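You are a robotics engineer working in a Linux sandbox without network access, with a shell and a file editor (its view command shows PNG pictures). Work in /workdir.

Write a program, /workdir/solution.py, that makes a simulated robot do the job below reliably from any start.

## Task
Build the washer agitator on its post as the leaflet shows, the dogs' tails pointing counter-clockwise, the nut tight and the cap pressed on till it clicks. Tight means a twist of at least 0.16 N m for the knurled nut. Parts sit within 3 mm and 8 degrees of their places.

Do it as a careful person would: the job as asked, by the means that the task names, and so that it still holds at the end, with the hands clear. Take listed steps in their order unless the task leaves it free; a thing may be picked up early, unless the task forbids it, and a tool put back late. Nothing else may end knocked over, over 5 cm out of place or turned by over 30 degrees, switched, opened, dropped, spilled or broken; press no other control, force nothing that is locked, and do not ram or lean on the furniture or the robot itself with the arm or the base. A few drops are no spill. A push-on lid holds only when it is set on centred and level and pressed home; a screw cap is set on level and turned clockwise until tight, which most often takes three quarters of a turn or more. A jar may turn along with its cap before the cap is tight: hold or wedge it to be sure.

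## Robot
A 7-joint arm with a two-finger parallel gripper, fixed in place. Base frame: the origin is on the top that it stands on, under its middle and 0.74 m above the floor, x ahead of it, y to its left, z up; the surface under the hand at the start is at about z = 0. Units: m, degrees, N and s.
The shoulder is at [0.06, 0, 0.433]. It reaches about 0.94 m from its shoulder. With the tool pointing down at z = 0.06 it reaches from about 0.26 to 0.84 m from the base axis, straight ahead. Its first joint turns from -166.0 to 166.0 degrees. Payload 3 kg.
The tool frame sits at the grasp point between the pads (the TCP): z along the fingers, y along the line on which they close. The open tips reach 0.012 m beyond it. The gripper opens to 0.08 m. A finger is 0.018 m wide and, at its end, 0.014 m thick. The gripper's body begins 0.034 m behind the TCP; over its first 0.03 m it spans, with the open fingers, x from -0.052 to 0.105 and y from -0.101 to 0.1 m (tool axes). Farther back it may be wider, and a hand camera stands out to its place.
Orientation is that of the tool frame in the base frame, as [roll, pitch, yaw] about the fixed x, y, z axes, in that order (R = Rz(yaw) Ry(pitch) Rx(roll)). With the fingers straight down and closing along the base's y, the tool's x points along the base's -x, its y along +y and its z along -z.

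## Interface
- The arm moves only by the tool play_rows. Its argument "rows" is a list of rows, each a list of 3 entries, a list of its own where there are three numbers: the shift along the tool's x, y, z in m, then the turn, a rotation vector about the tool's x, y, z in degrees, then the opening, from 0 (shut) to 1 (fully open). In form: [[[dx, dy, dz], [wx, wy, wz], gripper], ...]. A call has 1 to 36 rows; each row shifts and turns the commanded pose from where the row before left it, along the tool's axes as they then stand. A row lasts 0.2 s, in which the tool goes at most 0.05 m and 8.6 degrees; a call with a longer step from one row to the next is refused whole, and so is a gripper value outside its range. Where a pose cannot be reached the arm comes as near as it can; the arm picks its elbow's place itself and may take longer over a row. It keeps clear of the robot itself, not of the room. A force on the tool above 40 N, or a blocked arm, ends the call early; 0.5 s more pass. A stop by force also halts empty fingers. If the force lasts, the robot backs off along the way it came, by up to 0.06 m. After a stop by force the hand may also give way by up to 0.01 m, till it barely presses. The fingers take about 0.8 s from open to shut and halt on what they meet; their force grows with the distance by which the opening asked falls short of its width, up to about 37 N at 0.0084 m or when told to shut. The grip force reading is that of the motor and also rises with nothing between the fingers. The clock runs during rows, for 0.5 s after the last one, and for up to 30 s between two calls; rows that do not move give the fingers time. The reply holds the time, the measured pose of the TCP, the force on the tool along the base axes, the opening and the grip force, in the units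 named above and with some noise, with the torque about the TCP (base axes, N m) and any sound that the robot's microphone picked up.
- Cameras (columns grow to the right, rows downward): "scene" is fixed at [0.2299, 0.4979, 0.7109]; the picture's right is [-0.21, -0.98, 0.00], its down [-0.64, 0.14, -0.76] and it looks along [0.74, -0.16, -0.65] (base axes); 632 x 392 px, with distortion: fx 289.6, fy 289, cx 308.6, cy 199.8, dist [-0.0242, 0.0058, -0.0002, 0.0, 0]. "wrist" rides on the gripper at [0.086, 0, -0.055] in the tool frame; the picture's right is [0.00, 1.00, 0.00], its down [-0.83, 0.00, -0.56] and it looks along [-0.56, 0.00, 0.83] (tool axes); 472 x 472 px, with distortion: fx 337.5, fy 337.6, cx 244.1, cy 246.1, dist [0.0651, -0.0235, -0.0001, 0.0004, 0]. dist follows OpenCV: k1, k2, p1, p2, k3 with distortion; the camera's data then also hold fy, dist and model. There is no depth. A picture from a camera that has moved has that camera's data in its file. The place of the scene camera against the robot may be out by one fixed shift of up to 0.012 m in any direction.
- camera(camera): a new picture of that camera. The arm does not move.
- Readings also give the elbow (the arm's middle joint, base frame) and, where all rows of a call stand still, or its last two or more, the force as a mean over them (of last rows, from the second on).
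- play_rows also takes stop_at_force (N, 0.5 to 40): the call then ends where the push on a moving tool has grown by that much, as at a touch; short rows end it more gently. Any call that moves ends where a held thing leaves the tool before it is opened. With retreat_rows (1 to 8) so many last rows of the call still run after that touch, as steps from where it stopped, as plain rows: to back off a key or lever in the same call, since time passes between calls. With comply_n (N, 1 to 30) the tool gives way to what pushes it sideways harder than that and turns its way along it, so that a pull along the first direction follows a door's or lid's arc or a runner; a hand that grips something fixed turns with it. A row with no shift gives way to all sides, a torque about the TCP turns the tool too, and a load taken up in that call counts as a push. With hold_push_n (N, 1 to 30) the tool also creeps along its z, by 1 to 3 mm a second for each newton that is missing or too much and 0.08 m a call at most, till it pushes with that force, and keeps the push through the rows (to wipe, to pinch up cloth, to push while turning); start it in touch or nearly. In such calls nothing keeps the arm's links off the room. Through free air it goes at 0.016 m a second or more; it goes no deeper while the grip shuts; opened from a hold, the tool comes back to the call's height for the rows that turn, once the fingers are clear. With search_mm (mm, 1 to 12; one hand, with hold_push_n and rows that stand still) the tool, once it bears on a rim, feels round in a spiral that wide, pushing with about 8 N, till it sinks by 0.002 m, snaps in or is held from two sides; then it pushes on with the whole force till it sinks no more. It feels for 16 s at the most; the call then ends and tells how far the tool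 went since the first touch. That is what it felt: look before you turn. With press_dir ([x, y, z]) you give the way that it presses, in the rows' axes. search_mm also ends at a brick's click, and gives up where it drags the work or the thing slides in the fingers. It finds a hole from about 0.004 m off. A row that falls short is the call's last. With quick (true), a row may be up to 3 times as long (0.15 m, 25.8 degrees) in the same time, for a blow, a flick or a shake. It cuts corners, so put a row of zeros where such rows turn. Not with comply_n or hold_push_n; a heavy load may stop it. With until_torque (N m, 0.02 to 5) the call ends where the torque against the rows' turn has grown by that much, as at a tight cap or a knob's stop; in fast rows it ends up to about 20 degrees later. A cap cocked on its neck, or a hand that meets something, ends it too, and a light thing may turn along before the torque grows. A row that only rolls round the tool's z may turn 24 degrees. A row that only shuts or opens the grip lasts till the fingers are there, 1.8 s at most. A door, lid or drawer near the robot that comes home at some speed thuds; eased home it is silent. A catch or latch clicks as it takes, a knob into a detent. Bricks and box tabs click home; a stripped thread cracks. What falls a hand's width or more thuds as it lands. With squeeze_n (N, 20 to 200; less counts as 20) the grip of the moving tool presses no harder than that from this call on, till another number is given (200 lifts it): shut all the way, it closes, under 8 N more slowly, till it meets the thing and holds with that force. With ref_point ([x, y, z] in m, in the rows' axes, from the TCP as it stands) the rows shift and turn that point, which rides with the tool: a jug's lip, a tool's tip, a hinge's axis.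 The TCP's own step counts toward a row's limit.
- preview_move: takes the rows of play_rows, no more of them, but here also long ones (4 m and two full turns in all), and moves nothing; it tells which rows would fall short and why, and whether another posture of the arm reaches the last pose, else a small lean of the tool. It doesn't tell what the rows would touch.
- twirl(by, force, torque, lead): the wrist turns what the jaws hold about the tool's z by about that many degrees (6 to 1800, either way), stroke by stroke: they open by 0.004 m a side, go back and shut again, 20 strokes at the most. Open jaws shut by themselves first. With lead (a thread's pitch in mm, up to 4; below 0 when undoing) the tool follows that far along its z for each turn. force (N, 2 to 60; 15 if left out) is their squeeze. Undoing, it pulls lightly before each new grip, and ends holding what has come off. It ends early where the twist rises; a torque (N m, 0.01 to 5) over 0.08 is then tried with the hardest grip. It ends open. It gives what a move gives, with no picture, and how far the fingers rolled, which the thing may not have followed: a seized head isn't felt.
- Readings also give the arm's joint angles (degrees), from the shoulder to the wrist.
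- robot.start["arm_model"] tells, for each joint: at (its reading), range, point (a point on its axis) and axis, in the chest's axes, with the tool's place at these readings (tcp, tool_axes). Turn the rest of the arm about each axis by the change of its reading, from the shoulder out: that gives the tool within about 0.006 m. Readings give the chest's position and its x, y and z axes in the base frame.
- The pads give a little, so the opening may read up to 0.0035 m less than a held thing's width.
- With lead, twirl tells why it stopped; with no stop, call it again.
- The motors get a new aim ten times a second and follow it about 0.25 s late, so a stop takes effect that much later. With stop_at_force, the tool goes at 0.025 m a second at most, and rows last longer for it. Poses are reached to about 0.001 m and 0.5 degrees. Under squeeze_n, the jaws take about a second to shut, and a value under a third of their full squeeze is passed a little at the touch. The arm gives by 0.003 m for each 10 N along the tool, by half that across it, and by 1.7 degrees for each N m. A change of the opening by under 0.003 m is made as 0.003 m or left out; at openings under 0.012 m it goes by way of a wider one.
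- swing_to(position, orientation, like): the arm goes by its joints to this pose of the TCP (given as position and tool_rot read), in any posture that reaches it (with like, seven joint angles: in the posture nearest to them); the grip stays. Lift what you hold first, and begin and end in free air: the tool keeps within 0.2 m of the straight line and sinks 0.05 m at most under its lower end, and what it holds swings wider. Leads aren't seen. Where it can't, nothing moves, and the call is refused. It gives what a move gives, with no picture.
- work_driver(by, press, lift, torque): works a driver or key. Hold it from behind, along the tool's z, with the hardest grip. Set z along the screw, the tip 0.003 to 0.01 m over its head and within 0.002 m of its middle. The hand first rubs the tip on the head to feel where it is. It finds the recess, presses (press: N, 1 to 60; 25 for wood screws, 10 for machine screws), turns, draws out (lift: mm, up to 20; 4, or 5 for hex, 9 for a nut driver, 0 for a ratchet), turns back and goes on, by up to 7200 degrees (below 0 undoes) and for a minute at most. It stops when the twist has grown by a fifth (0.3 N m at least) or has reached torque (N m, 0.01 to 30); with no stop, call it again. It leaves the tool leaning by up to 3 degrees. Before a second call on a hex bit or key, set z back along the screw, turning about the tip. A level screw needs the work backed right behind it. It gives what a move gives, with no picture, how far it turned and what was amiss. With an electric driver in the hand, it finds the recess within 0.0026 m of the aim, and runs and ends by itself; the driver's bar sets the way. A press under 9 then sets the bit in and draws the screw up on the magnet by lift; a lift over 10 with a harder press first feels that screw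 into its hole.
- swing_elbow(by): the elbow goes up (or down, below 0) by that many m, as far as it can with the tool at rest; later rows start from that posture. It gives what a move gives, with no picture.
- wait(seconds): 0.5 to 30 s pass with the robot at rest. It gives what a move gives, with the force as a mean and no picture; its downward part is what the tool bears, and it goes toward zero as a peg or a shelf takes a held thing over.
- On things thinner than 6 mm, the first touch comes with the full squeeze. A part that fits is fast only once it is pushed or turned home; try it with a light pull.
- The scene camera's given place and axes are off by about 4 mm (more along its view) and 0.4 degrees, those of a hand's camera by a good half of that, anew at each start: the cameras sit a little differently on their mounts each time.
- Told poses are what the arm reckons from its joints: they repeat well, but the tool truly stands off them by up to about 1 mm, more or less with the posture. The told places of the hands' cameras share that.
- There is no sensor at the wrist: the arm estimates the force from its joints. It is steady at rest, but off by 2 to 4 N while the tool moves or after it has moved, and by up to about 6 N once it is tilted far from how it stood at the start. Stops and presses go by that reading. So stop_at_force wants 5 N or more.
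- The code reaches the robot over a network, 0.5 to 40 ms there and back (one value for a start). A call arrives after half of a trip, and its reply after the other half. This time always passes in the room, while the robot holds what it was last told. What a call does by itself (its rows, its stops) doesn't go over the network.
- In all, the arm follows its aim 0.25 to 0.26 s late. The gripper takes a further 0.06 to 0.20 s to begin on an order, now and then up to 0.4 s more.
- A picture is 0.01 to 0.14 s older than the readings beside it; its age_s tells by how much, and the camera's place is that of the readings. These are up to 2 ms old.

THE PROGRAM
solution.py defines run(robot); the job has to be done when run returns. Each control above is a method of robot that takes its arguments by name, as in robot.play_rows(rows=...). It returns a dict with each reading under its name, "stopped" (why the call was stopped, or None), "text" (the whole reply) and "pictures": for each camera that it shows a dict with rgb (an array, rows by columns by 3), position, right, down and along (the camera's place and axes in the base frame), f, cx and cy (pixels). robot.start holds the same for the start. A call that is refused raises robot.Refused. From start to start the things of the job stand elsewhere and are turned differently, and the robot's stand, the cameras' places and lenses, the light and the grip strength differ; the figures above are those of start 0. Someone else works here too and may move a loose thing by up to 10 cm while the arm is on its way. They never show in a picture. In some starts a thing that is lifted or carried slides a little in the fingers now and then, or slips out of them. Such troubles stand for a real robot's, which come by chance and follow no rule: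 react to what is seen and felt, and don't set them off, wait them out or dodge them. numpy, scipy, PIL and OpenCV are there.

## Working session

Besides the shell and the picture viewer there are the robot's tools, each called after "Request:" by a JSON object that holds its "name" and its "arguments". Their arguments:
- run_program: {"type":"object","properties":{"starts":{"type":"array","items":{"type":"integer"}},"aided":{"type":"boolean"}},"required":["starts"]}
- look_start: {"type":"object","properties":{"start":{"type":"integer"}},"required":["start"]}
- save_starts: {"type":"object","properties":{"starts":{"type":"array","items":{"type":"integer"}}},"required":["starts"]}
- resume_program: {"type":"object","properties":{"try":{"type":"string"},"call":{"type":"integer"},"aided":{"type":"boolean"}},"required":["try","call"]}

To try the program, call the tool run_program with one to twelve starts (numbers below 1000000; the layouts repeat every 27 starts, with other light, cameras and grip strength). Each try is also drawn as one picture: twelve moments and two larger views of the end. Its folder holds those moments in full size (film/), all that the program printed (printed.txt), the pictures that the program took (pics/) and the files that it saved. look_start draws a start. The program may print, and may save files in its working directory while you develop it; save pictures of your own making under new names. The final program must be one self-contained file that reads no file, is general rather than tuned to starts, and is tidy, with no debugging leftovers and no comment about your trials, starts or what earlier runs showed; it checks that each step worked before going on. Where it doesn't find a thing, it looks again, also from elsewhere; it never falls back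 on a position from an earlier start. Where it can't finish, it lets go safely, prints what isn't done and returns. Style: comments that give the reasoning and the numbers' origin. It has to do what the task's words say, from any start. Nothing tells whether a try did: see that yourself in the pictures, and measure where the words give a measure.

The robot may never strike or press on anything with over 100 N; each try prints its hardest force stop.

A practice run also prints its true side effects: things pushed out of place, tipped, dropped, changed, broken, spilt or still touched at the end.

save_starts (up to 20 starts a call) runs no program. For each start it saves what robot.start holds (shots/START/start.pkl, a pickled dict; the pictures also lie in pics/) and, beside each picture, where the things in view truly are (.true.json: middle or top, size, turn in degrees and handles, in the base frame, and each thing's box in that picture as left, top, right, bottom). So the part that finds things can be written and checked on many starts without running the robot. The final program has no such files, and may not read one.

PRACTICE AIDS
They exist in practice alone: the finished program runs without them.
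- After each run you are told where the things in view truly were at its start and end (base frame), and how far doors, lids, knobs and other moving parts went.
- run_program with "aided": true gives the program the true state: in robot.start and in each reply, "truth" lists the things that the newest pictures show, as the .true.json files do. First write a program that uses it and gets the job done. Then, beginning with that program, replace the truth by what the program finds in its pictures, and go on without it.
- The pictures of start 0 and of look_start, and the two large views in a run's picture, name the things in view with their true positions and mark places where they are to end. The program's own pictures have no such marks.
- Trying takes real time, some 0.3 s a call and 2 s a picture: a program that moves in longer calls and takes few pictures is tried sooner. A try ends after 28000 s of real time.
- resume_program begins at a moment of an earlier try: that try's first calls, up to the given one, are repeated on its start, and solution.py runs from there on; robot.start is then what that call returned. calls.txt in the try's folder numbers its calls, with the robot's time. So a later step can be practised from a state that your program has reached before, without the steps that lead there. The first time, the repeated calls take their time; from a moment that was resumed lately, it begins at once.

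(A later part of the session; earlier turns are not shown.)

```bash
cd /workdir; cat src/d_fit.py src/e_parts.py
```

```text
# ---------------------------------------------------------------------------------------------
# Exact poses: a model's edges are laid on the edges in the picture
# ---------------------------------------------------------------------------------------------

@dataclass
class Edges:
    """Points on a body's edges with the way that each edge runs. A point with a `facing` is the
    foot of a wall and shows only from that side. One that runs no way lies on a smooth face and
    shows where the view grazes it."""
    points: np.ndarray
    along: np.ndarray
    facing: np.ndarray

    def __add__(self, other):
        return Edges(*(np.vstack(pair) for pair in zip(vars(self).values(), vars(other).values())))

    def __getitem__(self, which):
        return Edges(self.points[which], self.along[which], self.facing[which])

    def placed(self, pose):
        return Edges(pose(self.points), self.along @ pose.R.T, self.facing @ pose.R.T)

    def shown_from(self, side):
        return replace(self, facing=np.tile(side, (len(self.points), 1)))

    def fourfold(self):
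        return sum((self.placed(Pose.upright([0, 0, 0], k * 90 * DEG)) for k in (1, 2, 3)), self)


def circle(radius, z, count, foot=0, span=(0, 360), middle=(0, 0)):
    """A level circle or arc. foot is 1 at the foot of an outer wall, -1 at that of a bore."""
    angles = (span[0] + (np.arange(count) + 0.5) / count * (span[1] - span[0])) * DEG
    return Edges(level(angles) * radius + [*middle, z], level(angles + 90 * DEG), level(angles) * foot)


def lines(corners, z, count, foot=0):
    """The straight edges through these corners (counter-clockwise), `count` points on each."""
    corners = np.array([[x, y, z] for x, y in corners])
    share = 0.1 + 0.8 * (np.arange(count)[:, None] + 0.5) / count
    points = np.vstack([a + share * (b - a) for a, b in zip(corners, corners[1:])])
    along = np.repeat(np.diff(corners, axis=0), count, axis=0)
    along /= np.linalg.norm(along, axis=1)[:, None]
    return Edges(points, along, np.cross(along, UP) * foot)


def prism(outline, holes, height, rest):
    """The edges of a part with straight walls, from those at its foot, when it lies at the pose `rest`."""
    edges = []
    for z, face in ((0, -rest.R[:, 2]), (height, rest.R[:, 2])):
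        rim, bores = (item.placed(rest * Pose.upright(UP * z)) for item in (outline, holes))
        if face[2] > 0.5:
            edges += [replace(rim, facing=0 * rim.facing), bores]
        elif face[2] < -0.5:
            edges += [rim]
        else:  # an upright face shows from its own side, but the upper part of its rim from all sides
            edges += [replace(rim, facing=(rim.facing[:, 2:] < 0.5) * face), replace(bores, facing=bores.facing + face)]
    return sum(edges[1:], edges[0])


def wall(radius, low, high):
    """The smooth side of a cylinder."""
    return smooth_face([(radius, z, 0.0) for z in np.linspace(low, high, 4)])


def rounding(radius, z, across, up, span):
    """The smooth face that an ellipse with these half axes sweeps; span is that of its normal's slope."""
    slopes = np.arange(*span, 4) * DEG
    size = np.hypot(across * np.cos(slopes), up * np.sin(slopes))
    return smooth_face(list(zip(radius + across ** 2 * np.cos(slopes) / size, z + up ** 2 * np.sin(slopes) / size, slopes)))


def smooth_face(profile):
    """Points all round the z axis, from a profile's (radius, z, slope of the normal)."""
    out = level(np.arange(72) * 5 * DEG)
    points = np.vstack([out * radius + UP * z for radius, z, _ in profile])
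    return Edges(points, np.zeros_like(points), np.vstack([out * np.cos(slope) + UP * np.sin(slope) for _, _, slope in profile]))


def in_sight(picture, pose, edges, blockers):
    """The edge points that the camera can see. Blockers are upright cylinders (pose, radius, from z, to z)."""
    points = pose(edges.points)
    to_camera = picture.camera.p - points
    to_camera /= np.linalg.norm(to_camera, axis=1)[:, None]
    smooth, toward = ~edges.along.any(axis=1), np.sum(edges.facing @ pose.R.T * to_camera, axis=1)
    shown = np.where(smooth, np.abs(toward) < 0.04, ~edges.facing.any(axis=1) | (toward > 0.1))
    shown &= picture.sample(picture.usable, points[None])[0] > 0.99
    for frame, radius, low, high in blockers:
        start, way = frame.inverse()(points), to_camera @ frame.R
        enter, leave = (np.maximum((z - start[:, 2]) / np.maximum(way[:, 2], 1e-3), 0.0) for z in (low, high))
        nearest = -np.sum(start[:, :2] * way[:, :2], axis=1) / np.maximum(np.sum(way[:, :2] ** 2, axis=1), 1e-9)
        miss = np.linalg.norm(start[:, :2] + np.clip(nearest, enter, leave)[:, None] * way[:, :2], axis=1)
        shown &= (miss > radius) | (leave < 0.001)
    along = np.where(smooth[:, None], np.cross(edges.facing, to_camera @ pose.R), edges.along)
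    return Edges(edges.points, along, edges.facing)[shown]


def pixels_and_normals(picture, pose, edges, camera=None):
    pixels = picture.project(pose(edges.points), camera)
    way = picture.project(pose(edges.points + 1e-4 * edges.along), camera) - pixels
    way /= np.maximum(np.linalg.norm(way, axis=1), 1e-9)[:, None]
    return pixels, np.column_stack([way[:, 1], -way[:, 0]])


def contrast_across(picture, pixels, normals):
    """How fast the colour changes along the normals, for a 2-D array of pixels."""
    pixels = pixels.astype(np.float32)
    right, down = (cv2.remap(image, pixels[..., 0], pixels[..., 1], cv2.INTER_CUBIC) for image in picture.gradients)
    return np.linalg.norm(right * normals[..., :1] + down * normals[..., 1:], axis=-1)


def nearest_edges(picture, pixels, normals, reach):
    """For each pixel, the offset along its normal to the best edge within `reach` pixels, and a weight."""
    offsets = np.arange(-reach - 0.5, reach + 0.6, 0.5)
    contrast = contrast_across(picture, pixels[:, None] + offsets[None, :, None] * normals[:, None], normals[:, None])
    before, here, after = contrast[:, :-2], contrast[:, 1:-1], contrast[:, 2:]
    merit = ((here >= before) & (here > after)) * np.sqrt(here) * np.exp(-0.5 * (offsets[1:-1] / (0.7 * reach)) ** 2)
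    rows, best = np.arange(len(pixels)), np.argmax(merit, axis=1)
    before, here, after = before[rows, best], here[rows, best], after[rows, best]
    fine = 0.25 * (before - after) / np.minimum(before - 2 * here + after, -1e-6)
    return offsets[1:-1][best] + np.clip(fine, -0.5, 0.5), (merit[rows, best] > 0) * ramp(here, *EDGE_CONTRAST)


# Colour change per pixel at which an edge begins to count and counts fully; grain stays below it.
EDGE_CONTRAST = (0.06, 0.22)


def fit_edges(pictures, edges, blockers, poses_for, sigmas, start=None, reaches=(3, 2, 2)):
    """Finds the numbers x for which poses_for(x), a (camera, body) pose for each picture, lays the
    edges best. x is expected within `sigmas` of zero. Gives x and the share of edges that match."""
    sigmas = np.asarray(sigmas, float)
    x = np.zeros(len(sigmas)) if start is None else start
    for reach in reaches:
        found = []
        for picture, (camera, pose) in zip(pictures, poses_for(x)):
            shown = in_sight(picture, pose, edges, blockers(pose))
            if len(shown.points) < 8:
                return x, 0.0
            pixels, normals = pixels_and_normals(picture, pose, shown, camera)
            offsets, weights = nearest_edges(picture, pixels, normals, reach)
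            found.append((shown.points, pixels + offsets[:, None] * normals, normals, weights))
        weights = np.concatenate([item[3] for item in found])

        def misses(values):
            return np.concatenate([np.sum((picture.project(pose(points), camera) - targets) * normals, axis=1)
                                   for picture, (camera, pose), (points, targets, normals, _)
                                   in zip(pictures, poses_for(values), found)])

        for _ in range(4):
            miss = misses(x)
            slopes = np.column_stack([(misses(x + step) - miss) / 1e-2 for step in np.diag(sigmas) * 1e-2])
            trust = weights / (1 + (miss / (0.25 * reach)) ** 2) ** 2
            x = x - sigmas * np.linalg.solve(slopes.T @ (slopes * trust[:, None]) + np.eye(len(x)),
                                             slopes.T @ (trust * miss) + x / sigmas)
    return x, float(np.mean((np.abs(misses(x)) < 1.0) * ramp(weights, 0, 0.3)))


def locate(picture, kind, guess, ranges, others=(), frame=None):
    """The pose of a thing near a guess, and the share of its edges that match there. `ranges` says
    how far the guess may be off: three shifts along, and three turns about, the axes of `frame`
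    (the guess itself if none is given). `others` are things that may hide it."""
    frame, ranges = frame or guess, np.asarray(ranges, float)
    inside = frame.inverse() * guess
    # The others, except wide discs, are made 1.5 mm fatter, since their places are known no better from a new side.
    hidden_by = [(axes, radius + 0.0015 * (high - low > 0.02 or radius < 0.01), low, high)
                 for thing in others for axes, radius, low, high in thing.kind.blockers(thing.pose)]

    def pose_at(x):
        return frame * Pose(x[:3], turn(x[3:])) * inside

    def blockers(pose):
        return hidden_by + kind.blockers(pose)

    # First a grid, in steps that move the edges by about 1.5 pixels, or coarser if that is too many.
    shown = in_sight(picture, guess, kind.edges, blockers(guess))
    if len(shown.points) < 8:
        return guess, 0.0
    shown = shown[::1 + len(shown.points) // 90].placed(inside)
    pixel = np.linalg.norm(picture.camera.p - guess.p) / picture.focal[0]
    steps = 1.5 * pixel * np.array([1, 1, 1, 3 / kind.radius, 3 / kind.radius, 1.5 / kind.radius])
    while np.prod(2 * (ranges // steps) + 1) > 15000:
        steps *= 1.1
    grid = np.array(list(itertools.product(*(np.arange(-count, count + 1) * step for count, step in zip(ranges // steps, steps)))))
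    axes, places = frame.R @ turn(grid[:, 3:]), frame(grid[:, :3])
    pixels, ahead = (picture.project(points @ axes.transpose(0, 2, 1) + places[:, None])
                     for points in (shown.points, shown.points + 1e-4 * shown.along))
    normals = (ahead - pixels)[..., ::-1] * [1, -1]
    normals /= np.maximum(np.linalg.norm(normals, axis=-1, keepdims=True), 1e-9)
    scores = np.mean(np.tanh(contrast_across(picture, pixels, normals) / 0.3), axis=1)
    start = grid[np.argmax(scores - 0.02 * np.sum((grid / ranges) ** 2, axis=1))]
    x, match = fit_edges([picture], kind.edges, blockers, lambda x: [(picture.camera, pose_at(x))], ranges / 2, start)
    # A few edges match anywhere, so a pose at which the others hide most of the thing counts for less.
    pose = pose_at(x)
    seen, unhidden = (len(in_sight(picture, pose, kind.edges, by).points) for by in (blockers(pose), kind.blockers(pose)))
    return pose, match * min(1.0, seen / (0.6 * unhidden + 1))


# ---------------------------------------------------------------------------------------------
# The parts. Their sizes were measured from pictures taken from several sides, good to about
# 0.3 mm. A part's frame lies at its foot, on its bore.
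# ---------------------------------------------------------------------------------------------

@dataclass(eq=False)
class Kind:
    name: str
    edges: Edges
    solids: tuple  # upright cylinders that make up its bulk: (radius, from z, to z[, x, y])
    looks: tuple  # for score_map
    period: float = 0.0  # the turn after which it looks the same; 0 if it is round
    width: float = 0.0  # between the pads
    finger_floor: float = 0.0  # the fingers must stay above this height over its foot
    seat: float = 0.0  # the height of its foot over the table when it is in its place
    entry: float = 0.0  # the height of its foot at which it meets something that fits closely
    tilts: tuple = ()  # the hand's tilts (degrees) with which it can be brought to its place, best first
    across: float = 0.0  # for a part that is not round: `width` is along its y axis, and this along its x axis
    middle: tuple = (0, 0, 0)  # halfway between its ends
    roll: int = 0  # for a part that has fallen over: the way (1 or -1) to turn it about its y axis

    @property
    def oblong(self):
        return self.period > np.pi

    @cached_property
    def radius(self):
        return max(radius + np.linalg.norm(middle) for radius, _, _, *middle in self.solids)

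    @cached_property
    def height(self):
        return max(solid[2] for solid in self.solids)

    def cylinders(self, pose):
        return [(pose * Pose.upright([*(middle or (0, 0)), 0]), radius, low, high) for radius, low, high, *middle in self.solids]

    def blockers(self, pose):
        """The solids, made a little slimmer and lower so that they don't hide their own edges."""
        return [(frame, radius - 0.0004, low, high - 0.0002) for frame, radius, low, high in self.cylinders(pose)]


@dataclass(eq=False)
class Thing:
    kind: Kind
    pose: Pose

    def cloud(self):
        return np.vstack([frame(cylinder_points(*size)) for frame, *size in self.kind.cylinders(self.pose)])


POST_TIP = 0.142
# The feet of the cam's four tall pins, in its frame.
PINS = [Pose.upright([0, 0, 0.004], k * 90 * DEG) * Pose.upright([0.028, 0, 0]) for k in range(4)]

BASE = Kind(
    "base", period=90 * DEG,
    edges=lines([(0.085, -0.085), (0.085, 0.085)], 0.004, 18).fourfold() + circle(0.076, 0.009, 48) + circle(0.049, 0.050, 48),
    solids=((0.076, 0, 0.009), (0.049, 0, 0.050), (0.012, 0.050, 0.059), (0.007, 0.059, 0.087), (0.005, 0.087, POST_TIP)),
    looks=(("white", 0.0, 0.045, 0.050, 1), ("not table", 0.065, 0.082, 0.004, 2), ("table", 0.125, 0.150, 0.0, 2)))

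# The first three go far down the post. The hand's body is 0.034 m behind the TCP and 0.019 m thick
# to either side, so it passes the 0.005 m post only when tilted by 40 degrees or more.
RING = Kind(
    "bearing ring", width=0.054, seat=0.050, entry=0.059, tilts=(44,),
    edges=circle(0.027, 0.010, 48) + circle(0.0126, 0.010, 24) + circle(0.027, 0, 32, foot=1) + circle(0.0124, 0, 24, foot=-1),
    solids=((0.027, 0, 0.010),),
    looks=(("dark", 0.014, 0.025, 0.010, 3), ("table", 0.034, 0.043, 0.005, 1)))

CAM = Kind(
    "ratchet cam", period=90 * DEG, width=0.023, finger_floor=0.017, seat=0.060, entry=0.087, tilts=(44,),
    edges=circle(0.040, 0.004, 48) + circle(0.0115, 0.034, 24)
    + (lines([(0.0063, -0.0063), (0.0063, 0.0063)], 0.034, 4)  # the square bore
       + lines([(0.0263, 0.0067), (0.0338, 0.0067), (0.030, 0.020), (0.0263, 0.0067)], 0.004, 4)  # a white arrow
       + circle(0.0024, 0.018, 6, middle=PINS[0].p[:2])).fourfold(),
    solids=((0.040, 0, 0.004), (0.0115, 0.004, 0.034), *((0.0024, 0.004, 0.018, *pin.p[:2]) for pin in PINS)),
    looks=(("blue", 0.012, 0.027, 0.004, 1), ("blue", 0.032, 0.038, 0.004, 2), ("not blue", 0.045, 0.053, 0.004, 2),
           ("table", 0.047, 0.057, 0.0, 0.5)))

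# A dog's tail points along its y axis and its teeth face its x axis. On the pin at the cam's +x,
# turned like the cam, its tail lies over the white arrow and points counter-clockwise. It is gripped
# end to end, since no finger fits between it and the hub.
DOG_OUTLINE = (circle(0.0064, 0, 14, foot=1, span=(170, 360)) + lines([(0.0064, 0), (0.0063, 0.0086)], 0, 5, foot=1)
               + lines([(0.0058, 0.0114), (0.0066, 0.0139)], 0, 1, foot=1) + lines([(0.0051, 0.0147), (0.0055, 0.0175)], 0, 1, foot=1)
               + lines([(0.0039, 0.0207), (0.0003, 0.0206)], 0, 2, foot=1)
               + lines([(0.0003, 0.0206), (-0.0030, 0.0088), (-0.0061, 0.0020)], 0, 7, foot=1))
DOG_BORE = circle(0.0028, 0, 16)
DOG = Kind(
    "ratchet dog", period=360 * DEG, width=0.027, across=0.0128, middle=(0.001, 0.0071, 0),
    seat=0.064, entry=0.078, tilts=(45, 35, 22, 10, 0),
    edges=prism(DOG_OUTLINE, DOG_BORE, 0.012, Pose.upright([0, 0, 0])),
    solids=((0.0064, 0, 0.012), (0.0045, 0, 0.012, 0.0018, 0.009), (0.003, 0, 0.012, 0.0025, 0.017)),
    looks=(("yellow", 0.0, 0.006, 0.010, 1), ("table", 0.020, 0.028, 0.005, 1.5)))
# On the cam, a dog's foot is easily mixed up with the arrow and the shade beside it.
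DOG_TOP = replace(DOG, edges=DOG.edges[DOG.edges.points[:, 2] > 0.006])
DOG_HEAD = circle(0.0046, 0.012, 8, span=(160, 380)).points

KEEPER = Kind(
    "dog keeper", width=0.036, finger_floor=0.003, seat=0.078, entry=0.094, tilts=(44,),
    edges=circle(0.039, 0.003, 48) + circle(0.018, 0.015, 28) + circle(0.0119, 0.015, 28),
    solids=((0.039, 0, 0.003), (0.018, 0.003, 0.015)),
    looks=(("white", 0.021, 0.036, 0.003, 2), ("not white", 0.0, 0.008, 0.015, 1), ("table", 0.044, 0.054, 0.0, 1)))

AUGER = Kind(
    "spiral auger", width=0.054, finger_floor=0.060, seat=0.050, entry=0.069, tilts=(35, 20, 48, 0),
    edges=circle(0.0054, 0.0751, 24) + circle(0.0212, 0.0825, 24) + circle(0.0241, 0.0801, 24)
    + circle(0.0267, 0.0758, 24, foot=1) + circle(0.0454, 0.051, 40),
    solids=((0.060, 0, 0.030), (0.046, 0.030, 0.050), (0.027, 0.050, 0.075)),
    looks=(("white", 0.008, 0.042, 0.065, 2), ("not table", 0.0, 0.045, 0.060, 2), ("table", 0.072, 0.085, 0.035, 1)))

# The nut ends 6 mm deep in the auger's recess, so it is gripped by its upper half; it is turned
# about the tool's z, so the hand must be upright.
NUT = Kind(
    "knurled nut", width=0.027, finger_floor=0.008, seat=0.127, entry=POST_TIP, tilts=(0,),
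    edges=circle(0.0135, 0.020, 32) + circle(0.0066, 0.020, 20) + circle(0.0039, 0.020, 14) + circle(0.0135, 0, 24, foot=1),
    solids=((0.0135, 0, 0.020),),
    looks=(("dark", 0.007, 0.012, 0.016, 2), ("table", 0.022, 0.030, 0.010, 2)))

CAP_WALL = circle(0.0275, 0, 48, foot=1) + wall(0.0275, 0.004, 0.018) + rounding(0.0237, 0.0222, 0.0038, 0.0038, (2, 52))
CAP_MOUTH = (circle(0.0275, 0, 48) + circle(0.025, 0, 48)).shown_from(-UP)
CAP = Kind(
    "cap", width=0.055, finger_floor=0.004, seat=0.126, entry=0.132, tilts=(0, 20, 35, 48),
    edges=CAP_WALL + rounding(0, 0.0269, 0.0236, 0.0064, (62, 86)),
    solids=((0.0275, 0, 0.0235), (0.015, 0.0235, 0.031)),
    looks=(("blue", 0.0, 0.025, 0.025, 2), ("not blue", 0.035, 0.042, 0.016, 2), ("table", 0.042, 0.052, 0.010, 0.5)))


def dog_on_side(way, droop):
    """A dog rolled about its length by a quarter turn; its tail then sinks to the table by `droop`."""
    rest = Pose(np.array([-0.006 * way, 0, 0.0064]), turn([0, way * 90 * DEG, 0]) @ turn(UP * droop))
    head = wall(0.0064, 0.002, 0.010)
    tip = Edges(np.array([(0.0024 - 0.0018 * way, 0.0206, z) for z in np.linspace(0.001, 0.011, 6)]), np.tile(UP, (6, 1)), np.zeros((6, 3)))
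    return replace(DOG, edges=prism(DOG_OUTLINE, DOG_BORE, 0.012, rest) + (head[head.points[:, 1] < 0] + tip).placed(rest),
                   solids=((0.005, 0, 0.012), (0.005, 0, 0.004, 0, 0.015)), middle=(0, 0.0071, 0), roll=-way)


def nut_on_side():
    """The nut resting on its knurls. Its top, with a brass ring, faces x; its brass underside has a chamfered bore."""
    rest = Pose(np.array([-0.010, 0, 0.0137]), turn([0, 90 * DEG, 0]))
    ends = circle(0.0066, 0.020, 20).shown_from(UP) + circle(0.005, 0, 20).shown_from(-UP)
    flanks = [lines([(-0.010, y), (0.010, y)], 0.0137, 4) for y in (-0.0137, 0.0137)]
    body = prism(circle(0.0135, 0, 32, foot=1), circle(0.0039, 0, 8), 0.020, rest)
    return replace(NUT, edges=sum(flanks, body + ends.placed(rest)), solids=((0.010, 0, 0.026),),
                   period=360 * DEG, across=0.020, finger_floor=0.003, roll=-1)


def cap_on_side():
    """The cap resting on its wall, with its top facing x. The fingers hold it at the height of its axis."""
    rest = Pose(np.array([-0.012, 0, 0.0275]), turn([0, 90 * DEG, 0]))
    return replace(CAP, edges=(CAP_WALL + CAP_MOUTH).placed(rest), period=360 * DEG, finger_floor=0.011, roll=-1,
                   solids=((0.010, 0, 0.054), (0.010, 0.018, 0.037, 0, -0.016), (0.010, 0.018, 0.037, 0, 0.016)))


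def upside_down(kind):
    return Pose(UP * kind.height, turn([0, np.pi, 0]))


# The flat parts land flat after a fall, but the others may tip over.
FALLEN = (
    dog_on_side(1, 2 * DEG), dog_on_side(-1, 20 * DEG), nut_on_side(), cap_on_side(),
    replace(DOG, edges=prism(DOG_OUTLINE, DOG_BORE, 0.012, upside_down(DOG)),
            solids=((0.0064, 0, 0.012), (0.003, 0, 0.012, -0.0025, 0.017)), middle=(-0.001, 0.0071, 0), roll=-1),
    replace(NUT, edges=circle(0.0135, 0.020, 32) + circle(0.005, 0.020, 20) + circle(0.0135, 0, 24, foot=1),
            looks=(("brass", 0.007, 0.012, 0.020, 2), NUT.looks[1]), finger_floor=0.003, roll=-1),
    replace(CAP, edges=(CAP_WALL + CAP_MOUTH).placed(upside_down(CAP)),
            solids=((0.015, 0, 0.0075), (0.0275, 0.0075, 0.031)), finger_floor=0.009, roll=-1))

STEPS = (RING, CAM, DOG, DOG, DOG, DOG, KEEPER, AUGER, NUT, CAP)  # the leaflet's order


def postures_of(kind):
    return [other for other in dict.fromkeys(STEPS + FALLEN) if other.name == kind.name]
```

```bash
cd /workdir; cat src/f_bench.py
```

```text
# ---------------------------------------------------------------------------------------------
# The bench: where the base, the leaflet and the parts are
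# ---------------------------------------------------------------------------------------------

TINY = 1e-5  # a range for what is not to be fitted
# Shares of a thing's edges in sight. A right pose matches over half of them, a wrong one mostly under a quarter.
GOOD_MATCH = 0.35  # enough to tell that a thing is there
FAIR_MATCH = 0.45  # enough to steer by
SURE_MATCH = 0.6  # needed after a wide search, which finds some match anywhere
HEADINGS = np.arange(0, 360, 15) * DEG


def table_map(pictures, name, places):
    """For places on the table, the largest share of a colour class in any picture."""
    return np.max([picture.sample(picture.usable * picture.classes[name], places) for picture in pictures], axis=0)


def colour_share(pictures, kind, pose):
    """How well a thing's top has its own colour, from 0 to 1."""
    return score_map(pictures, kind.looks[:1], pose.p, 0.002, lambda _: pose.p[2])[1].max()


class Bench:
    """What has been seen on the table. The arm's Room is kept in step with it."""

    def __init__(self, arm):
        self.arm = arm
        self.base = None
        self.loose = []  # parts that lie on the table
        self.stack = []  # parts that are in their places
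        start = arm.robot.start["pictures"]
        self.survey_pictures = [Picture(start["scene"]), Picture(start["wrist"], arm)]
        self.leaflet = None  # the middle of its foot, with x pointing toward the wall
        self.let_downs = []  # (part's name, place) where a closer look did not show what the survey had

    def put(self, thing, pose=None):
        thing.pose = pose or thing.pose
        self.arm.room.clouds[thing] = thing.cloud()

    def forget(self, thing):
        self.arm.room.clouds.pop(thing, None)
        for things in (self.loose, self.stack):
            if thing in things:
                things.remove(thing)

    def add_to_stack(self, part, seat):
        self.forget(part)
        self.stack.append(part)
        self.put(part, seat)

    def lying_about(self, kind):
        return [thing for thing in self.loose if thing.kind.name == kind.name]

    def over_base(self, place):
        return level_distance(place, self.base.pose.p) < 0.05

    def ground(self, places):
        """The height of what lies under these places: the table, the base's plate, or a wide face of the stack."""
        base = self.base.pose
        x, y, _ = np.moveaxis(base.inverse()(places), -1, 0)
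        height = base.p[2] + 0.004 * (np.maximum(np.abs(x), np.abs(y)) < 0.085)
        for thing in (self.base, *self.stack):
            for frame, radius, _, top in thing.kind.cylinders(thing.pose):
                if radius > 0.02:
                    height = np.maximum(height, np.where(np.hypot(x, y) < radius, frame.p[2] + top, -1))
        return height

    def go(self, poses, costs=None):
        """Goes to the best of these poses."""
        arm = self.arm
        costs = np.zeros(len(poses)) if costs is None else costs
        approach = arm.choose([Approach([pose], cost) for pose, cost in zip(poses, costs)], FULL_OPENING)
        if approach is None:
            raise Trouble("the arm has no clear pose to look from")
        arm.travel(approach)
        return approach

    def look_at(self, place, distance, tilts=(34, 20, 5, 55), facing=None, target=None):
        """A picture with the place in its middle, at the first of these tilts if that is easy. At 34 degrees the
        camera looks straight down. `facing` rates the headings. Views past things in front of the target are avoided."""
        poses, costs, others = [], [], self.arm.room.points([target])
        for heading, tilt in itertools.product(HEADINGS, tilts):
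            camera = Pose(np.zeros(3), hand_axes(heading, tilt * DEG)) * self.arm.mount
            eye = place - distance * camera.R[:, 2]
            poses.append(Pose(eye - camera.p, hand_axes(heading, tilt * DEG)))
            hidden = target and ramp(-distance_to_line(others, eye, place + UP * 0.012), -target.kind.radius - 0.01, 0)
            costs.append(abs(tilts[0] - tilt) / 30 + 5 * (hidden or 0) + (facing(heading) if facing else 0))
        self.go(poses, costs)
        return self.arm.look()

    def look_at_base(self, side, tilt, height=0.05):
        """A picture of the base, with the hand's camera side turned by `side` from the arm's own direction."""
        base = self.base.pose.p
        wanted = self.arm.kinematics.azimuth(base) + side * DEG
        return self.look_at(base + UP * height, 0.23, (tilt,), lambda heading: 4 * wrap(heading - wanted) ** 2)

    def look_around(self, place):
        """Six pictures from high over a place. Only the last joint turns, so the arm stays off the wall."""
        arm = self.arm
        toward_robot = arm.kinematics.azimuth(place) + np.pi
        hub = self.go([Pose(place * [1, 1, 0] + UP * 0.40, hand_axes(toward_robot, 0))])
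        arm.hub = (hub.poses[0], hub.joints)
        pictures = []
        for roll in np.linspace(105, -195, 6) * DEG:
            arm.swing(Pose(hub.poses[0].p, hand_axes(toward_robot - roll, 0)), np.append(hub.joints[:6], roll))
            pictures.append(arm.look())
        return pictures

    def survey(self):
        self.find_base()
        self.find_leaflet()
        self.find_parts()
        self.calibrate()
        self.search_table()

    def survey_again(self, thorough):
        self.survey_pictures = self.look_around(self.base.pose.p)
        self.search_table(thorough)

    def search_table(self, thorough=False):
        """Finds the loose parts. Takes pictures from more places if asked to, or as long as one is missing."""
        self.find_parts()
        for side in (180, 135, 225, 90, 270):
            if thorough or len(self.loose) + len(self.stack) < len(STEPS):
                with suppress(Trouble):  # a place that can't be looked at is left out
                    place = self.base.pose.p + 0.28 * level(self.leaflet.yaw + side * DEG)
                    self.survey_pictures.append(self.look_at(place, 0.36))
                    self.find_parts()

    def find_base(self):
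        arm, pictures, tried = self.arm, list(self.survey_pictures), []
        for _ in range(4):
            places, score = score_map(pictures, BASE.looks, (0.3, 0), 0.75)
            reach = np.linalg.norm(places - arm.kinematics.shoulder * [1, 1, 0], axis=-1)
            score *= (reach > 0.25) & (reach < 0.7) & (places[..., 0] > 0)
            for place in tried:
                score *= np.linalg.norm(places - place, axis=-1) > 0.08
            peaks = [place for value, place in best_places(places, score, 1, 0.1) if value > 0.1]
            tried.append(peaks[0] if peaks else arm.pose.p * [1, 1, 0])
            self.survey_pictures = self.look_around(tried[-1])
            pictures += self.survey_pictures
            for _, place in best_places(*score_map(self.survey_pictures, BASE.looks, tried[-1], 0.1), 1, 0.1):
                pose, match = max((locate(picture, BASE, Pose.upright(place), (0.012, 0.012, 0.002, TINY, TINY, 46 * DEG))
                                   for picture in self.survey_pictures[::2]), key=lambda found: found[1])
                if match > 0.4:
                    self.forget(self.base)
                    self.base = Thing(BASE, pose.at_height(0))
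                    self.put(self.base)
                    return
        raise Trouble("the base was not found")

    def find_leaflet(self):
        """The leaflet's foot is a straight border, 0.42 m long, between the table and white paper. It
        stands about square to the base's plate and faces it; it leans back toward the wall."""
        base, room, cell = self.base.pose, self.arm.room, 0.005
        best = (0.0, None, None)
        for side, skew in itertools.product(range(4), np.arange(-15, 16, 3) * DEG):
            frame = Pose.upright(base.p, base.yaw + side * 90 * DEG + skew)
            places = frame(table_grid((0.45, 0), 0.45, cell))
            white, table = (table_map(self.survey_pictures, name, places) for name in ("white", "table"))
            paper, front = (cv2.blur(image, (5, round(0.42 / cell)), borderType=cv2.BORDER_CONSTANT)
                            for image in (white * (1 - table), table))
            score = np.pad(paper[:, 6:] * front[:, :-6], ((0, 0), (3, 3)))
            top = np.unravel_index(np.argmax(score), score.shape)
            if score[top] > best[0]:
                best = (score[top], Pose(places[top], frame.R), level(base.yaw + side * 90 * DEG))
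        score, foot, away = best
        if score < 0.25:
            raise Trouble("the leaflet was not found")
        room.clouds["leaflet"] = foot(sheet_points((-0.005, -0.225, 0), (0.193, 0, 0.270), (0, 0.45, 0), 0.012))
        # The strip along the wall holds other things, such as a box of detergent.
        room.walls = [(foot.p + 0.27 * away, -away, np.inf), (foot.p + 0.09 * away, -away, 0.2)]
        room.floor, self.leaflet = 0.0, foot

    def likely_places(self, pictures, kind, middle, half, count):
        """The best (score, place) peaks for a loose part in a square on the table."""
        maps = [score_map(pictures, looks, middle, half, self.ground) for looks in {other.looks for other in postures_of(kind)}]
        places, score = maps[0][0], np.max([score for _, score in maps], axis=0)
        score *= np.linalg.norm(places - self.arm.kinematics.shoulder * [1, 1, 0], axis=-1) < 0.95
        # The corners of the robot's black plate look much like a dark part.
        score *= 1 - 0.6 * np.all((places[..., :2] > STAND[0] - 0.03) & (places[..., :2] < STAND[1] + 0.03), axis=-1)
        # Only a small part that has fallen can lie on the base, and only a dog's colour is not the base's own.
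        score *= np.where(places[..., 2] > 0.003, {DOG.name: 0.8, NUT.name: 0.25}.get(kind.name, 0), 1)
        for dog in (thing for thing in self.stack if thing.kind is DOG):
            score *= np.linalg.norm(places - dog.pose(DOG.middle), axis=-1) > 0.022
        behind, beside, _ = np.moveaxis(self.leaflet.inverse()(places), -1, 0)
        score *= behind < np.where(np.abs(beside) < 0.22, 0.0, 0.08)  # the leaflet has pictures of the parts
        for name, place in self.let_downs:
            score *= 1 - 0.5 * (name == kind.name) * (np.linalg.norm(places - place, axis=-1) < 0.02)
        return best_places(places, score, count, 0.03)

    def find_parts(self):
        """Finds the parts that are not yet in their places, in the survey's pictures."""
        for thing in list(self.loose):
            self.forget(thing)
        candidates, wanted = [], list(STEPS[len(self.stack):])
        for kind in dict.fromkeys(wanted):
            peaks = self.likely_places(self.survey_pictures, kind, self.base.pose.p, 0.58, wanted.count(kind) + 2)
            candidates += [(value, kind, place) for value, place in peaks]
        for value, kind, place in sorted(candidates, key=lambda candidate: -candidate[0]):
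            taken = any(level_distance(place, thing.pose.p) < 0.6 * (kind.radius + thing.kind.radius) for thing in self.loose)
            if value > 0.1 and kind in wanted and not taken:
                wanted.remove(kind)
                self.loose.append(Thing(kind, Pose.upright(place)))
                self.put(self.loose[-1])

    def measure(self, thing, picture, postures, least=GOOD_MATCH):
        """Finds a loose thing near where it was last seen, and in which of these postures. Tells whether it is there."""
        others = [other for other in (self.base, *self.stack, *self.loose) if other is not thing and other.kind.height > 0.03]
        best = 0.0
        for _, place in self.likely_places([picture], thing.kind, thing.pose.p, 0.025, 1):
            frame = Pose.upright([*place[:2], self.ground(place)])
            for kind in postures:
                # Shade moves the colour's centre of a large part. A dog's lies short of its middle.
                spread, twist = (0.007, 25 * DEG) if kind.period else (0.025, TINY)
                for yaw in np.arange(0, kind.period + TINY - twist / 2, 45 * DEG):
                    guess = frame * Pose.upright([0, 0, 0], yaw) * Pose.upright(-0.7 * np.array(kind.middle))
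                    pose, match = locate(picture, kind, guess, (spread, spread, TINY, TINY, TINY, twist), others, frame)
                    merit = match + 0.5 * colour_share([picture], kind, pose)  # a nut's two ends differ most in colour
                    if match > least and merit > best:
                        thing.kind, best = kind, merit
                        self.put(thing, pose)
        return best > 0

    def inspect(self, part):
        """Looks at a loose part from above, and measures it and its neighbours. How a dog or the nut lies
        shows surely only from close by and from its side."""
        postures = postures_of(part.kind)
        picture = self.look_at(part.pose.p + UP * part.kind.height / 2, 0.26, target=part)
        found = self.measure(part, picture, postures, SURE_MATCH if len(postures) > 1 else GOOD_MATCH)
        for thing in self.loose:
            if thing is not part and level_distance(thing.pose.p, part.pose.p) < 0.13:
                self.measure(thing, picture, [thing.kind])
        if found and postures[0] in (DOG, NUT):
            picture = self.look_at(part.pose(part.kind.middle), 0.16, (0, 15, 34, 50),
                                   lambda heading: 2 * abs(np.sin(heading - part.pose.yaw)) * bool(part.kind.period), part)
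            found = self.measure(part, picture, postures, FAIR_MATCH)
        if not found:
            self.let_downs.append((part.kind.name, part.pose.p))
            raise Trouble(f"the {part.kind.name} is not where it was")

    def find_on_post(self, kind):
        """A part that has slipped out of the fingers may sit on the post, in its place or higher up.
        Its height is the one at which two pictures from opposite sides agree. Gives it, or None."""
        base, others = self.base.pose, [self.base, *self.stack]
        first, second = (self.look_at_base(side, 0, kind.seat + kind.height) for side in (-90, 90))
        found, best = None, GOOD_MATCH
        for height in np.arange(kind.seat, kind.entry + 0.01, 0.003):
            pose, match = locate(first, kind, base.raised(height), (0.007, 0.007, TINY, TINY, TINY, kind.period / 2 + TINY), others)
            pose, again = locate(second, kind, pose, (0.001, 0.001, 0.002, 6 * DEG, 6 * DEG, 3 * DEG if kind.period else TINY), others)
            if min(match, again) > best and colour_share([first, second], kind, pose) > 0.3:
                found, best = Thing(kind, pose), min(match, again)
        return found

    def find_dogs(self):
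        """The dogs that are on the cam's pins, seen from straight over the post. The cam's middle in the same
        picture takes out the arm's own error."""
        cam, heading = self.stack[STEPS.index(CAM)].pose, heading_and_tilt(self.arm.aim.R)[0]
        picture = self.look_at(cam.p, 0.20, (34,), lambda other: 0.3 * wrap(other - heading) ** 2)
        error = locate(picture, CAM, cam, (0.003, 0.003, TINY, TINY, TINY, 6 * DEG), [self.base])[0].p - cam.p
        dogs = []
        for pin in PINS:
            pose, match = locate(picture, DOG_TOP, cam.shifted(error) * pin, (0.003, 0.004, TINY, TINY, TINY, 45 * DEG), [self.base])
            # A bare pin and its arrow match in part, but round it red is 0.6 of blue, and on a dog twice as much as blue.
            red, _, blue = picture.sample(picture.rgb, pose(DOG_HEAD)[None])[0].mean(axis=0)
            if match > GOOD_MATCH and red > 1.2 * blue:
                dogs.append(Thing(DOG, pose.shifted(-error)))
        return dogs

    def free_spots(self, part):
        """Places on the table with room round them, at an easy distance for the arm; the best first."""
        cell, kin = 0.01, self.arm.kinematics
        places = table_grid(self.base.pose.p, 0.45, cell)
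        bare = table_map(self.survey_pictures, "table", places) > 0.6
        to_edge = cv2.distanceTransform(bare.astype(np.uint8), cv2.DIST_L2, 5) * cell
        to_others = cKDTree(self.arm.room.points([part])[:, :2]).query(places[..., :2])[0]
        reach = np.linalg.norm(places - kin.shoulder * [1, 1, 0], axis=-1)
        aside = np.abs(wrap(bearing(np.moveaxis(places - kin.shoulder, -1, 0)) - kin.azimuth(self.base.pose.p)))
        score = (1 + np.minimum(to_others, 0.13) + 0.5 * np.minimum(to_edge, 0.10) - 0.3 * np.maximum(np.abs(reach - 0.56) - 0.1, 0)
                 - 0.03 * np.linalg.norm(places - part.pose.p, axis=-1))
        score *= (to_edge > part.kind.radius + 0.02) & (to_others > part.kind.radius + 0.03) & (aside < 40 * DEG)
        spots = []
        while len(spots) < 4 and score.max() > 0:
            spots.append(places[np.unravel_index(np.argmax(score), score.shape)] + UP * self.base.pose.p[2])
            score *= np.linalg.norm(places - spots[-1], axis=-1) > 0.07
        return spots

    def calibrate(self):
        """The camera sits a few millimetres off its told place, and the tool about one. The base, whose sizes are
        known, is seen from near and far and from several sides. That gives the camera's place on the hand (six
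        numbers), the base's on the table (four) and the offsets of the joints (seven)."""
        arm, base = self.arm, self.base.pose
        pictures = self.survey_pictures + [self.look_at_base(*view) for view in ((-90, 44), (180, 44), (180, 0), (90, 44))]

        def mount_for(x):
            return arm.mount * Pose(x[:3], turn(x[3:6]))

        def poses_for(x):
            pose = Pose.upright(base.p + x[6:9], base.yaw + x[9])
            return [(arm.kinematics.stand_off(picture.joints, x[10:]) * picture.tool * mount_for(x), pose) for picture in pictures]

        # An offset of 0.03 degrees in the shoulder or elbow, or of 0.1 in the wrist, moves the tool by about 0.4 mm.
        sigmas = [0.003, 0.003, 0.005] + [0.4 * DEG] * 3 + [0.005, 0.005, 0.001, 2 * DEG] + [0.03 * DEG] * 4 + [0.1 * DEG] * 3
        # Each picture by itself gives the base's place to about 1 mm; the fit of all edges starts from those places.
        seen = [picture.camera.inverse()(locate(picture, BASE, base, (0.018, 0.018, 0.012, TINY, TINY, 1 * DEG))[0].p)
                for picture in pictures]

        def misses(x):
            return np.concatenate([x / sigmas] + [(camera.inverse()(pose.p) - place) / 0.001
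                                                  for (camera, pose), place in zip(poses_for(x), seen)])

        start = least_squares(misses, np.zeros(len(sigmas)), x_scale=sigmas, loss="soft_l1").x
        x, match = fit_edges(pictures, BASE.edges, BASE.blockers, poses_for, sigmas, start, (5, 3, 2, 2))
        if match < FAIR_MATCH:
            raise Trouble("the base's outline does not fit its pictures")
        for picture, (camera, pose) in zip(pictures, poses_for(x)):
            picture.camera = camera
        self.put(self.base, pose)
        arm.room.clouds["plate"] = pose(sheet_points((-0.085, -0.085, 0.005), (0.17, 0, 0), (0, 0.17, 0), 0.006))
        arm.mount, arm.joint_offsets = mount_for(x), arm.joint_offsets + x[10:]
```

```bash
cd /workdir; sed -n 1,290p src/g_job.py
```

```text
# ---------------------------------------------------------------------------------------------
# The hand: gripping, carrying and letting go
# ---------------------------------------------------------------------------------------------

STAND_OFF = 0.07  # this far back along the fingers, a part lies in the middle of the hand camera's picture
TOUCH = 6  # N; the force reading is off by up to 4 N in a move


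def backed(pose, by=STAND_OFF):
    return pose.shifted(-by * pose.R[:, 2])


@dataclass
class Grip:
    """A way to hold a part: the tool's pose in the part's frame, the width between the pads, and the
    opening with which the fingers come down round the part."""
    tool: Pose
    width: float
    room: float
    cost: float = 0.0

    def approach(self, pose):
        return Approach([backed(pose * self.tool), pose * self.tool], self.cost, label=self)


def finger_depth(tilt):
    """How far the fingers' lowest corner lies under the TCP."""
    return 0.009 * abs(np.sin(tilt)) + 0.012 * np.cos(tilt)


def grip_on(kind, heading, tilt, cost=0.0, short=0.0):
    """A grip with the fingers' lowest corner 2 mm over what lies under them, `short` of the part's middle."""
    middle, width = np.array(kind.middle), kind.width
    if kind.across and abs(np.cos(heading)) < 0.9:
        middle, width = middle / 7, kind.across  # a dog's round head holds; its tapered tail would be squeezed out
    elif kind in (RING, CAM, KEEPER):
        short = max(short, 0.002)  # the hand's body then passes the post with more room
    elif kind is DOG and 0 <= tilt < 25 * DEG:
        short = max(short, 0.003)  # a steep finger would else reach the short stop pin of the next dog
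    place = middle - short * level(heading) + UP * (kind.finger_floor + 0.002 + finger_depth(tilt))
    return Grip(Pose(place, hand_axes(heading, tilt)), width, min(kind.width + 0.018, FULL_OPENING), cost)


def all_grips(kind):
    """The grips that serve to move a part about on the table."""
    headings = [(heading, 0) for heading in HEADINGS]
    if kind.oblong:
        headings = [(side + skew * DEG, abs(skew) / 10) for side in (0, np.pi) for skew in (0, -12, 12)]
    if kind.across:
        headings += [(side + skew * DEG, abs(skew) / 20) for side in (-np.pi / 2, np.pi / 2) for skew in range(-45, 46, 15)]
    grips = [grip_on(kind, heading, tilt * DEG, cost) for heading, cost in headings for tilt in (0, 20, 35, 48)]
    # The arm reaches farthest with the hand tilted by 41 degrees. The pads then reach 15 mm beyond the TCP,
    # but only 6 mm at half a dog's height.
    return grips + [grip_on(kind, heading, 41 * DEG, cost + short / 0.003, short) for heading, cost in headings
                    for short in ((0, 0.004) if kind.across else (0, 0.004, 0.008))]


def cramped(grip):
    """The grip made higher and narrower, for a part that lies close to other things."""
    return replace(grip, tool=grip.tool.raised(0.003), room=grip.room - 0.010)


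def righting_grips(kind):
    """Grips from which the hand can tilt far, so as to roll a fallen part over its edge. At the table, the hand's
    body allows tilts up to 48 degrees and the camera those down to -30; at a cap's height, 8 degrees more."""
    return [grip_on(kind, heading, tilt * DEG, cost) for heading in ((0, np.pi) if kind.oblong else HEADINGS)
            for tilt, cost in ((54, 0), (-36, 0), (45, 3), (-25, 3))
            if not kind.oblong or tilt * np.cos(heading) * kind.roll > 0]


class Hand:
    def __init__(self, arm, bench):
        self.arm, self.bench = arm, bench
        self.part = None  # the part between the fingers
        self.held = None  # its pose in the tool frame
        self.gripped = None  # the same, as it was when the fingers had shut
        self.source = None  # the pose from which it was taken
        self.failed = []  # tool poses at which a grip came to nothing

    @property
    def holding(self):
        return self.part is not None and self.arm.grip_force > 10 and self.arm.opening > 0.005

    @property
    def foot(self):
        """The held part's pose, from the arm's readings."""
        return self.arm.pose * self.held

    def tool_for(self, pose):
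        """The tool's pose that puts the held part at this pose; a round part may keep its turn."""
        if not self.part.kind.period:
            pose = pose * Pose.upright([0, 0, 0], (pose.inverse() * self.arm.aim * self.held).yaw)
        return pose * self.held.inverse()

    def plan_pick(self, part, grips, pose=None, skip=()):
        def has_failed(tool):
            return any(np.linalg.norm(tool.p - other.p) < 0.01 and np.linalg.norm(turn_vector(tool.R @ other.R.T)) < 20 * DEG
                       for other in self.failed)

        approaches = [grip.approach(pose or part.pose) for grip in grips]
        approaches = [approach for approach in approaches if not has_failed(approach.poses[-1])]
        return self.arm.choose(approaches, grips[0].room, [part, *skip]) if approaches else None

    def check_place(self, part):
        """Measures a loose part from close by; it may have been moved since it was last seen."""
        kind = part.kind
        ranges = (0.004, 0.004, TINY, TINY, TINY, 12 * DEG if kind.period else TINY)
        pose, match = locate(self.arm.look(), kind, part.pose, ranges, [self.bench.base])
        if match < GOOD_MATCH:
            raise Trouble(f"the {kind.name} is not where it was")
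        self.bench.put(part, pose)

    def grasp(self, part, approach):
        arm, kind, grip = self.arm, part.kind, approach.label
        arm.set_opening(grip.room)
        arm.travel(approach)
        self.check_place(part)
        self.failed.append(part.pose * grip.tool)
        arm.move(backed(part.pose * grip.tool), part.pose * grip.tool, step=0.005, stop_at_force=TOUCH + 2)
        if distance_to_line(arm.room.clouds["stand"], (arm.pose * arm.mount).p, part.pose.p) > 0.02:
            self.check_place(part)  # unless the robot's own plate is in the camera's way
        held = arm.pose.inverse() * part.pose
        arm.set_opening(0.0)
        if abs(arm.opening - grip.width) > 0.005:
            raise Trouble(f"the fingers did not close on the {kind.name}")
        self.failed.pop()
        self.bench.forget(part)
        self.part, self.held, self.gripped, self.source = part, held, held, part.pose
        arm.load = kind.cylinders(held)

    def pick(self, part, approach):
        """The shutting fingers shift the part a little, and turn one that is gripped askew square to the pads."""
        arm, askew = self.arm, approach.label.width < part.kind.width
        self.grasp(part, approach)
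        self.lift_off_post()
        arm.move(arm.aim.raised(0.012), backed(arm.aim.raised(0.012), 0.04), step=0.012)
        if not self.measure(shift=0.0025, twist=50 * DEG if askew else 8 * DEG) and not askew:
            raise Trouble(f"the {part.kind.name} can't be made out in the hand")

    def lift_off_post(self):
        if self.bench.over_base(self.foot.p):
            self.arm.move(self.arm.aim.raised(max(POST_TIP + 0.012 - self.foot.p[2], 0)), step=0.005, stop_at_force=12)

    def measure(self, picture=None, shift=0.0004, twist=2 * DEG):
        """Finds the part in the hand again, and tells whether it could be made out. It may have slid down the
        pads or turned on them; `shift` and `twist` say how far it may have moved in the level plane."""
        picture = picture or self.arm.look()
        kind, tool = self.part.kind, picture.tool
        self.check_hold()
        frame = Pose.upright(tool.p, heading_and_tilt(tool.R)[0])
        twist = 8 * DEG if kind is CAM else twist if kind.period else TINY  # the cam turns easily on its round hub
        guess, best = tool * self.held, 0.0
        # First near its last pose; then as far as it can go without falling, which is about the pads' length.
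        # The wide search has to be clearly better than the narrow one.
        for sunk, ranges, least in ((0.0, (shift, shift, 0.004, 1 * DEG, 6 * DEG, twist), FAIR_MATCH),
                                    (0.009, (0.005, shift, 0.015, 1 * DEG, 25 * DEG, twist), SURE_MATCH)):
            if best < SURE_MATCH:
                pose, match = locate(picture, kind, guess.raised(-sunk), ranges, [self.bench.base, *self.bench.stack], frame.raised(-sunk))
                if match > max(least, best + 0.2):
                    self.held, best = tool.inverse() * pose, match
        self.part.pose, self.arm.load = tool * self.held, kind.cylinders(self.held)
        return best > 0

    def check_hold(self):
        if not self.holding:
            raise Trouble(f"the {self.part.kind.name} has slipped out of the fingers")

    def check_grip(self):
        """A part may slide by half of what the pads covered. Across, and in their tilt, the fingers and
        the hand's body have only a few millimetres to spare at the post."""
        kind, now, then = self.part.kind, self.held.inverse(), self.gripped.inverse()
        covered = kind.height - kind.finger_floor - 0.002
        if (abs(now.p[2] - then.p[2]) > covered / 2 or level_distance(now.p, then.p) > 0.004
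                or abs(turn_vector(then.R.T @ now.R)[1]) > 7 * DEG):
            raise Trouble(f"the {kind.name} has slid in the fingers")

    def lower(self, pose, beyond=0.002, force=TOUCH, step=0.004):
        """Lowers the held part to a little under this pose, or until it meets this force, and tells whether
        it has. Then the push is taken off, or else the hand would spring down when it opens."""
        arm = self.arm
        touched = arm.play(between(arm.aim, self.tool_for(pose.raised(-beyond)), step), stop_at_force=force)
        if arm.pose.p[2] > arm.aim.p[2] + 0.0007:
            arm.play([arm.aim.at_height(arm.pose.p[2])])
        return bool(touched)

    def let_go(self):
        arm = self.arm
        if arm.asked_opening == 0:
            arm.set_opening(min(arm.opening + 0.010, FULL_OPENING))
        arm.load, self.part = (), None
        arm.move(backed(arm.aim) if arm.is_clear(backed(arm.aim)) else arm.aim.raised(STAND_OFF), step=0.012)
        arm.set_opening(FULL_OPENING)

    def plan_put(self, poses):
        """The best way to set the held part on the table at one of these poses, or None."""
        tools = [pose * self.held.inverse() for pose in poses]
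        return self.arm.choose([Approach([tool.raised(0.04), tool, backed(tool)], label=pose)
                                for tool, pose in zip(tools, poses)], self.arm.opening + 0.012)

    def put_down(self, approach):
        arm, bench, part = self.arm, self.bench, self.part
        if approach is None:
            raise Trouble(f"there is no way to set the {part.kind.name} down")
        arm.travel(approach)
        self.check_hold()
        touched = self.lower(approach.label, 0.008)
        self.check_hold()
        if not touched:
            arm.move(approach.poses[0])
            raise Trouble(f"there is nothing under the {part.kind.name}")
        bench.loose.append(part)
        bench.put(part, approach.label)
        self.let_go()

    def put_aside(self):
        """Gets rid of the held part, which may sit badly in the fingers: back where it came from if that is
        near, or on a free place, or else straight down. The hand stands as it did when it took the part."""
        self.held = self.gripped
        places = [[Pose.upright(spot, yaw) for yaw in HEADINGS[::2]] for spot in self.bench.free_spots(self.part)]
        if not self.bench.over_base(self.source.p):
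            places.insert(0 if level_distance(self.foot.p, self.source.p) < 0.06 else len(places), [self.source])
        for poses in places:
            if self.holding:
                with suppress(Trouble):
                    return self.put_down(self.plan_put(poses))
        if self.holding:
            self.lower(self.foot.at_height(0))
        self.let_go()

    def relocate(self, part, final_grips):
        """Moves a part to a free place, turned so that it can be taken with one of the final grips."""
        kind = part.kind
        pick = self.plan_pick(part, all_grips(kind)) or self.plan_pick(part, [cramped(grip) for grip in all_grips(kind)])
        if pick is None:
            self.failed.clear()  # those grips get another chance
            raise Trouble(f"there is no way to grip the {kind.name}")
        options = []
        for spot in self.bench.free_spots(part):
            for yaw in HEADINGS[::2]:
                pose = Pose.upright(spot, yaw)
                down = self.plan_pick(part, [pick.label], pose)
                again = down and (self.plan_pick(part, final_grips, pose) if kind.oblong else down)
                if again:
                    options.append((down.cost + again.cost, pose))
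            if options:
                self.pick(part, pick)
                self.put_down(self.plan_put([pose for _, pose in sorted(options, key=lambda option: option[0])[:2]]))
                return
        raise Trouble(f"there is no free place for the {kind.name}")

    def take(self, part, grips):
        """Picks a part up with one of these grips; or, if none of them can reach it, moves it to where one can.
        Tells whether it is in the hand."""
        approach = self.plan_pick(part, grips)
        if approach is None:
            self.relocate(part, grips)
        else:
            self.pick(part, approach)
        return approach is not None

    def roll_over(self):
        """Sets the held part down rolled about its y axis: by a quarter turn if the hand has the room, since
        a cap that falls on its side may roll away; or else by so much that it tips the rest of the way."""
        tilt, spots = heading_and_tilt(self.arm.aim.R)[1], self.bench.free_spots(self.part)
        for angle in (90, 80, 70):
            rolled = tilt - np.sign(tilt) * angle * DEG
            lowest = (Pose(np.zeros(3), hand_axes(0, rolled)) * self.held)(self.part.kind.edges.points)[:, 2].min()
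            lift = UP * max(finger_depth(rolled) + 0.003, -lowest)
            approach = self.plan_put([Pose(spot + lift, hand_axes(heading, rolled)) * self.held for spot in spots for heading in HEADINGS[::2]])
            if approach:
                break
        self.put_down(approach)


# ---------------------------------------------------------------------------------------------
# The job
# ---------------------------------------------------------------------------------------------

TRIES = 8  # for each step
NUT_TWIST = 0.28  # N m; 0.16 is asked for, and the arm's reading of it may be off by 0.1
NUT_PITCH = 1.25  # mm, as for an M8 thread
NUT_TRAVEL = 0.0075  # from where the nut meets the thread down to the auger


class Job:
    def __init__(self, robot):
        self.arm = Arm(robot)
        self.bench = Bench(self.arm)
```

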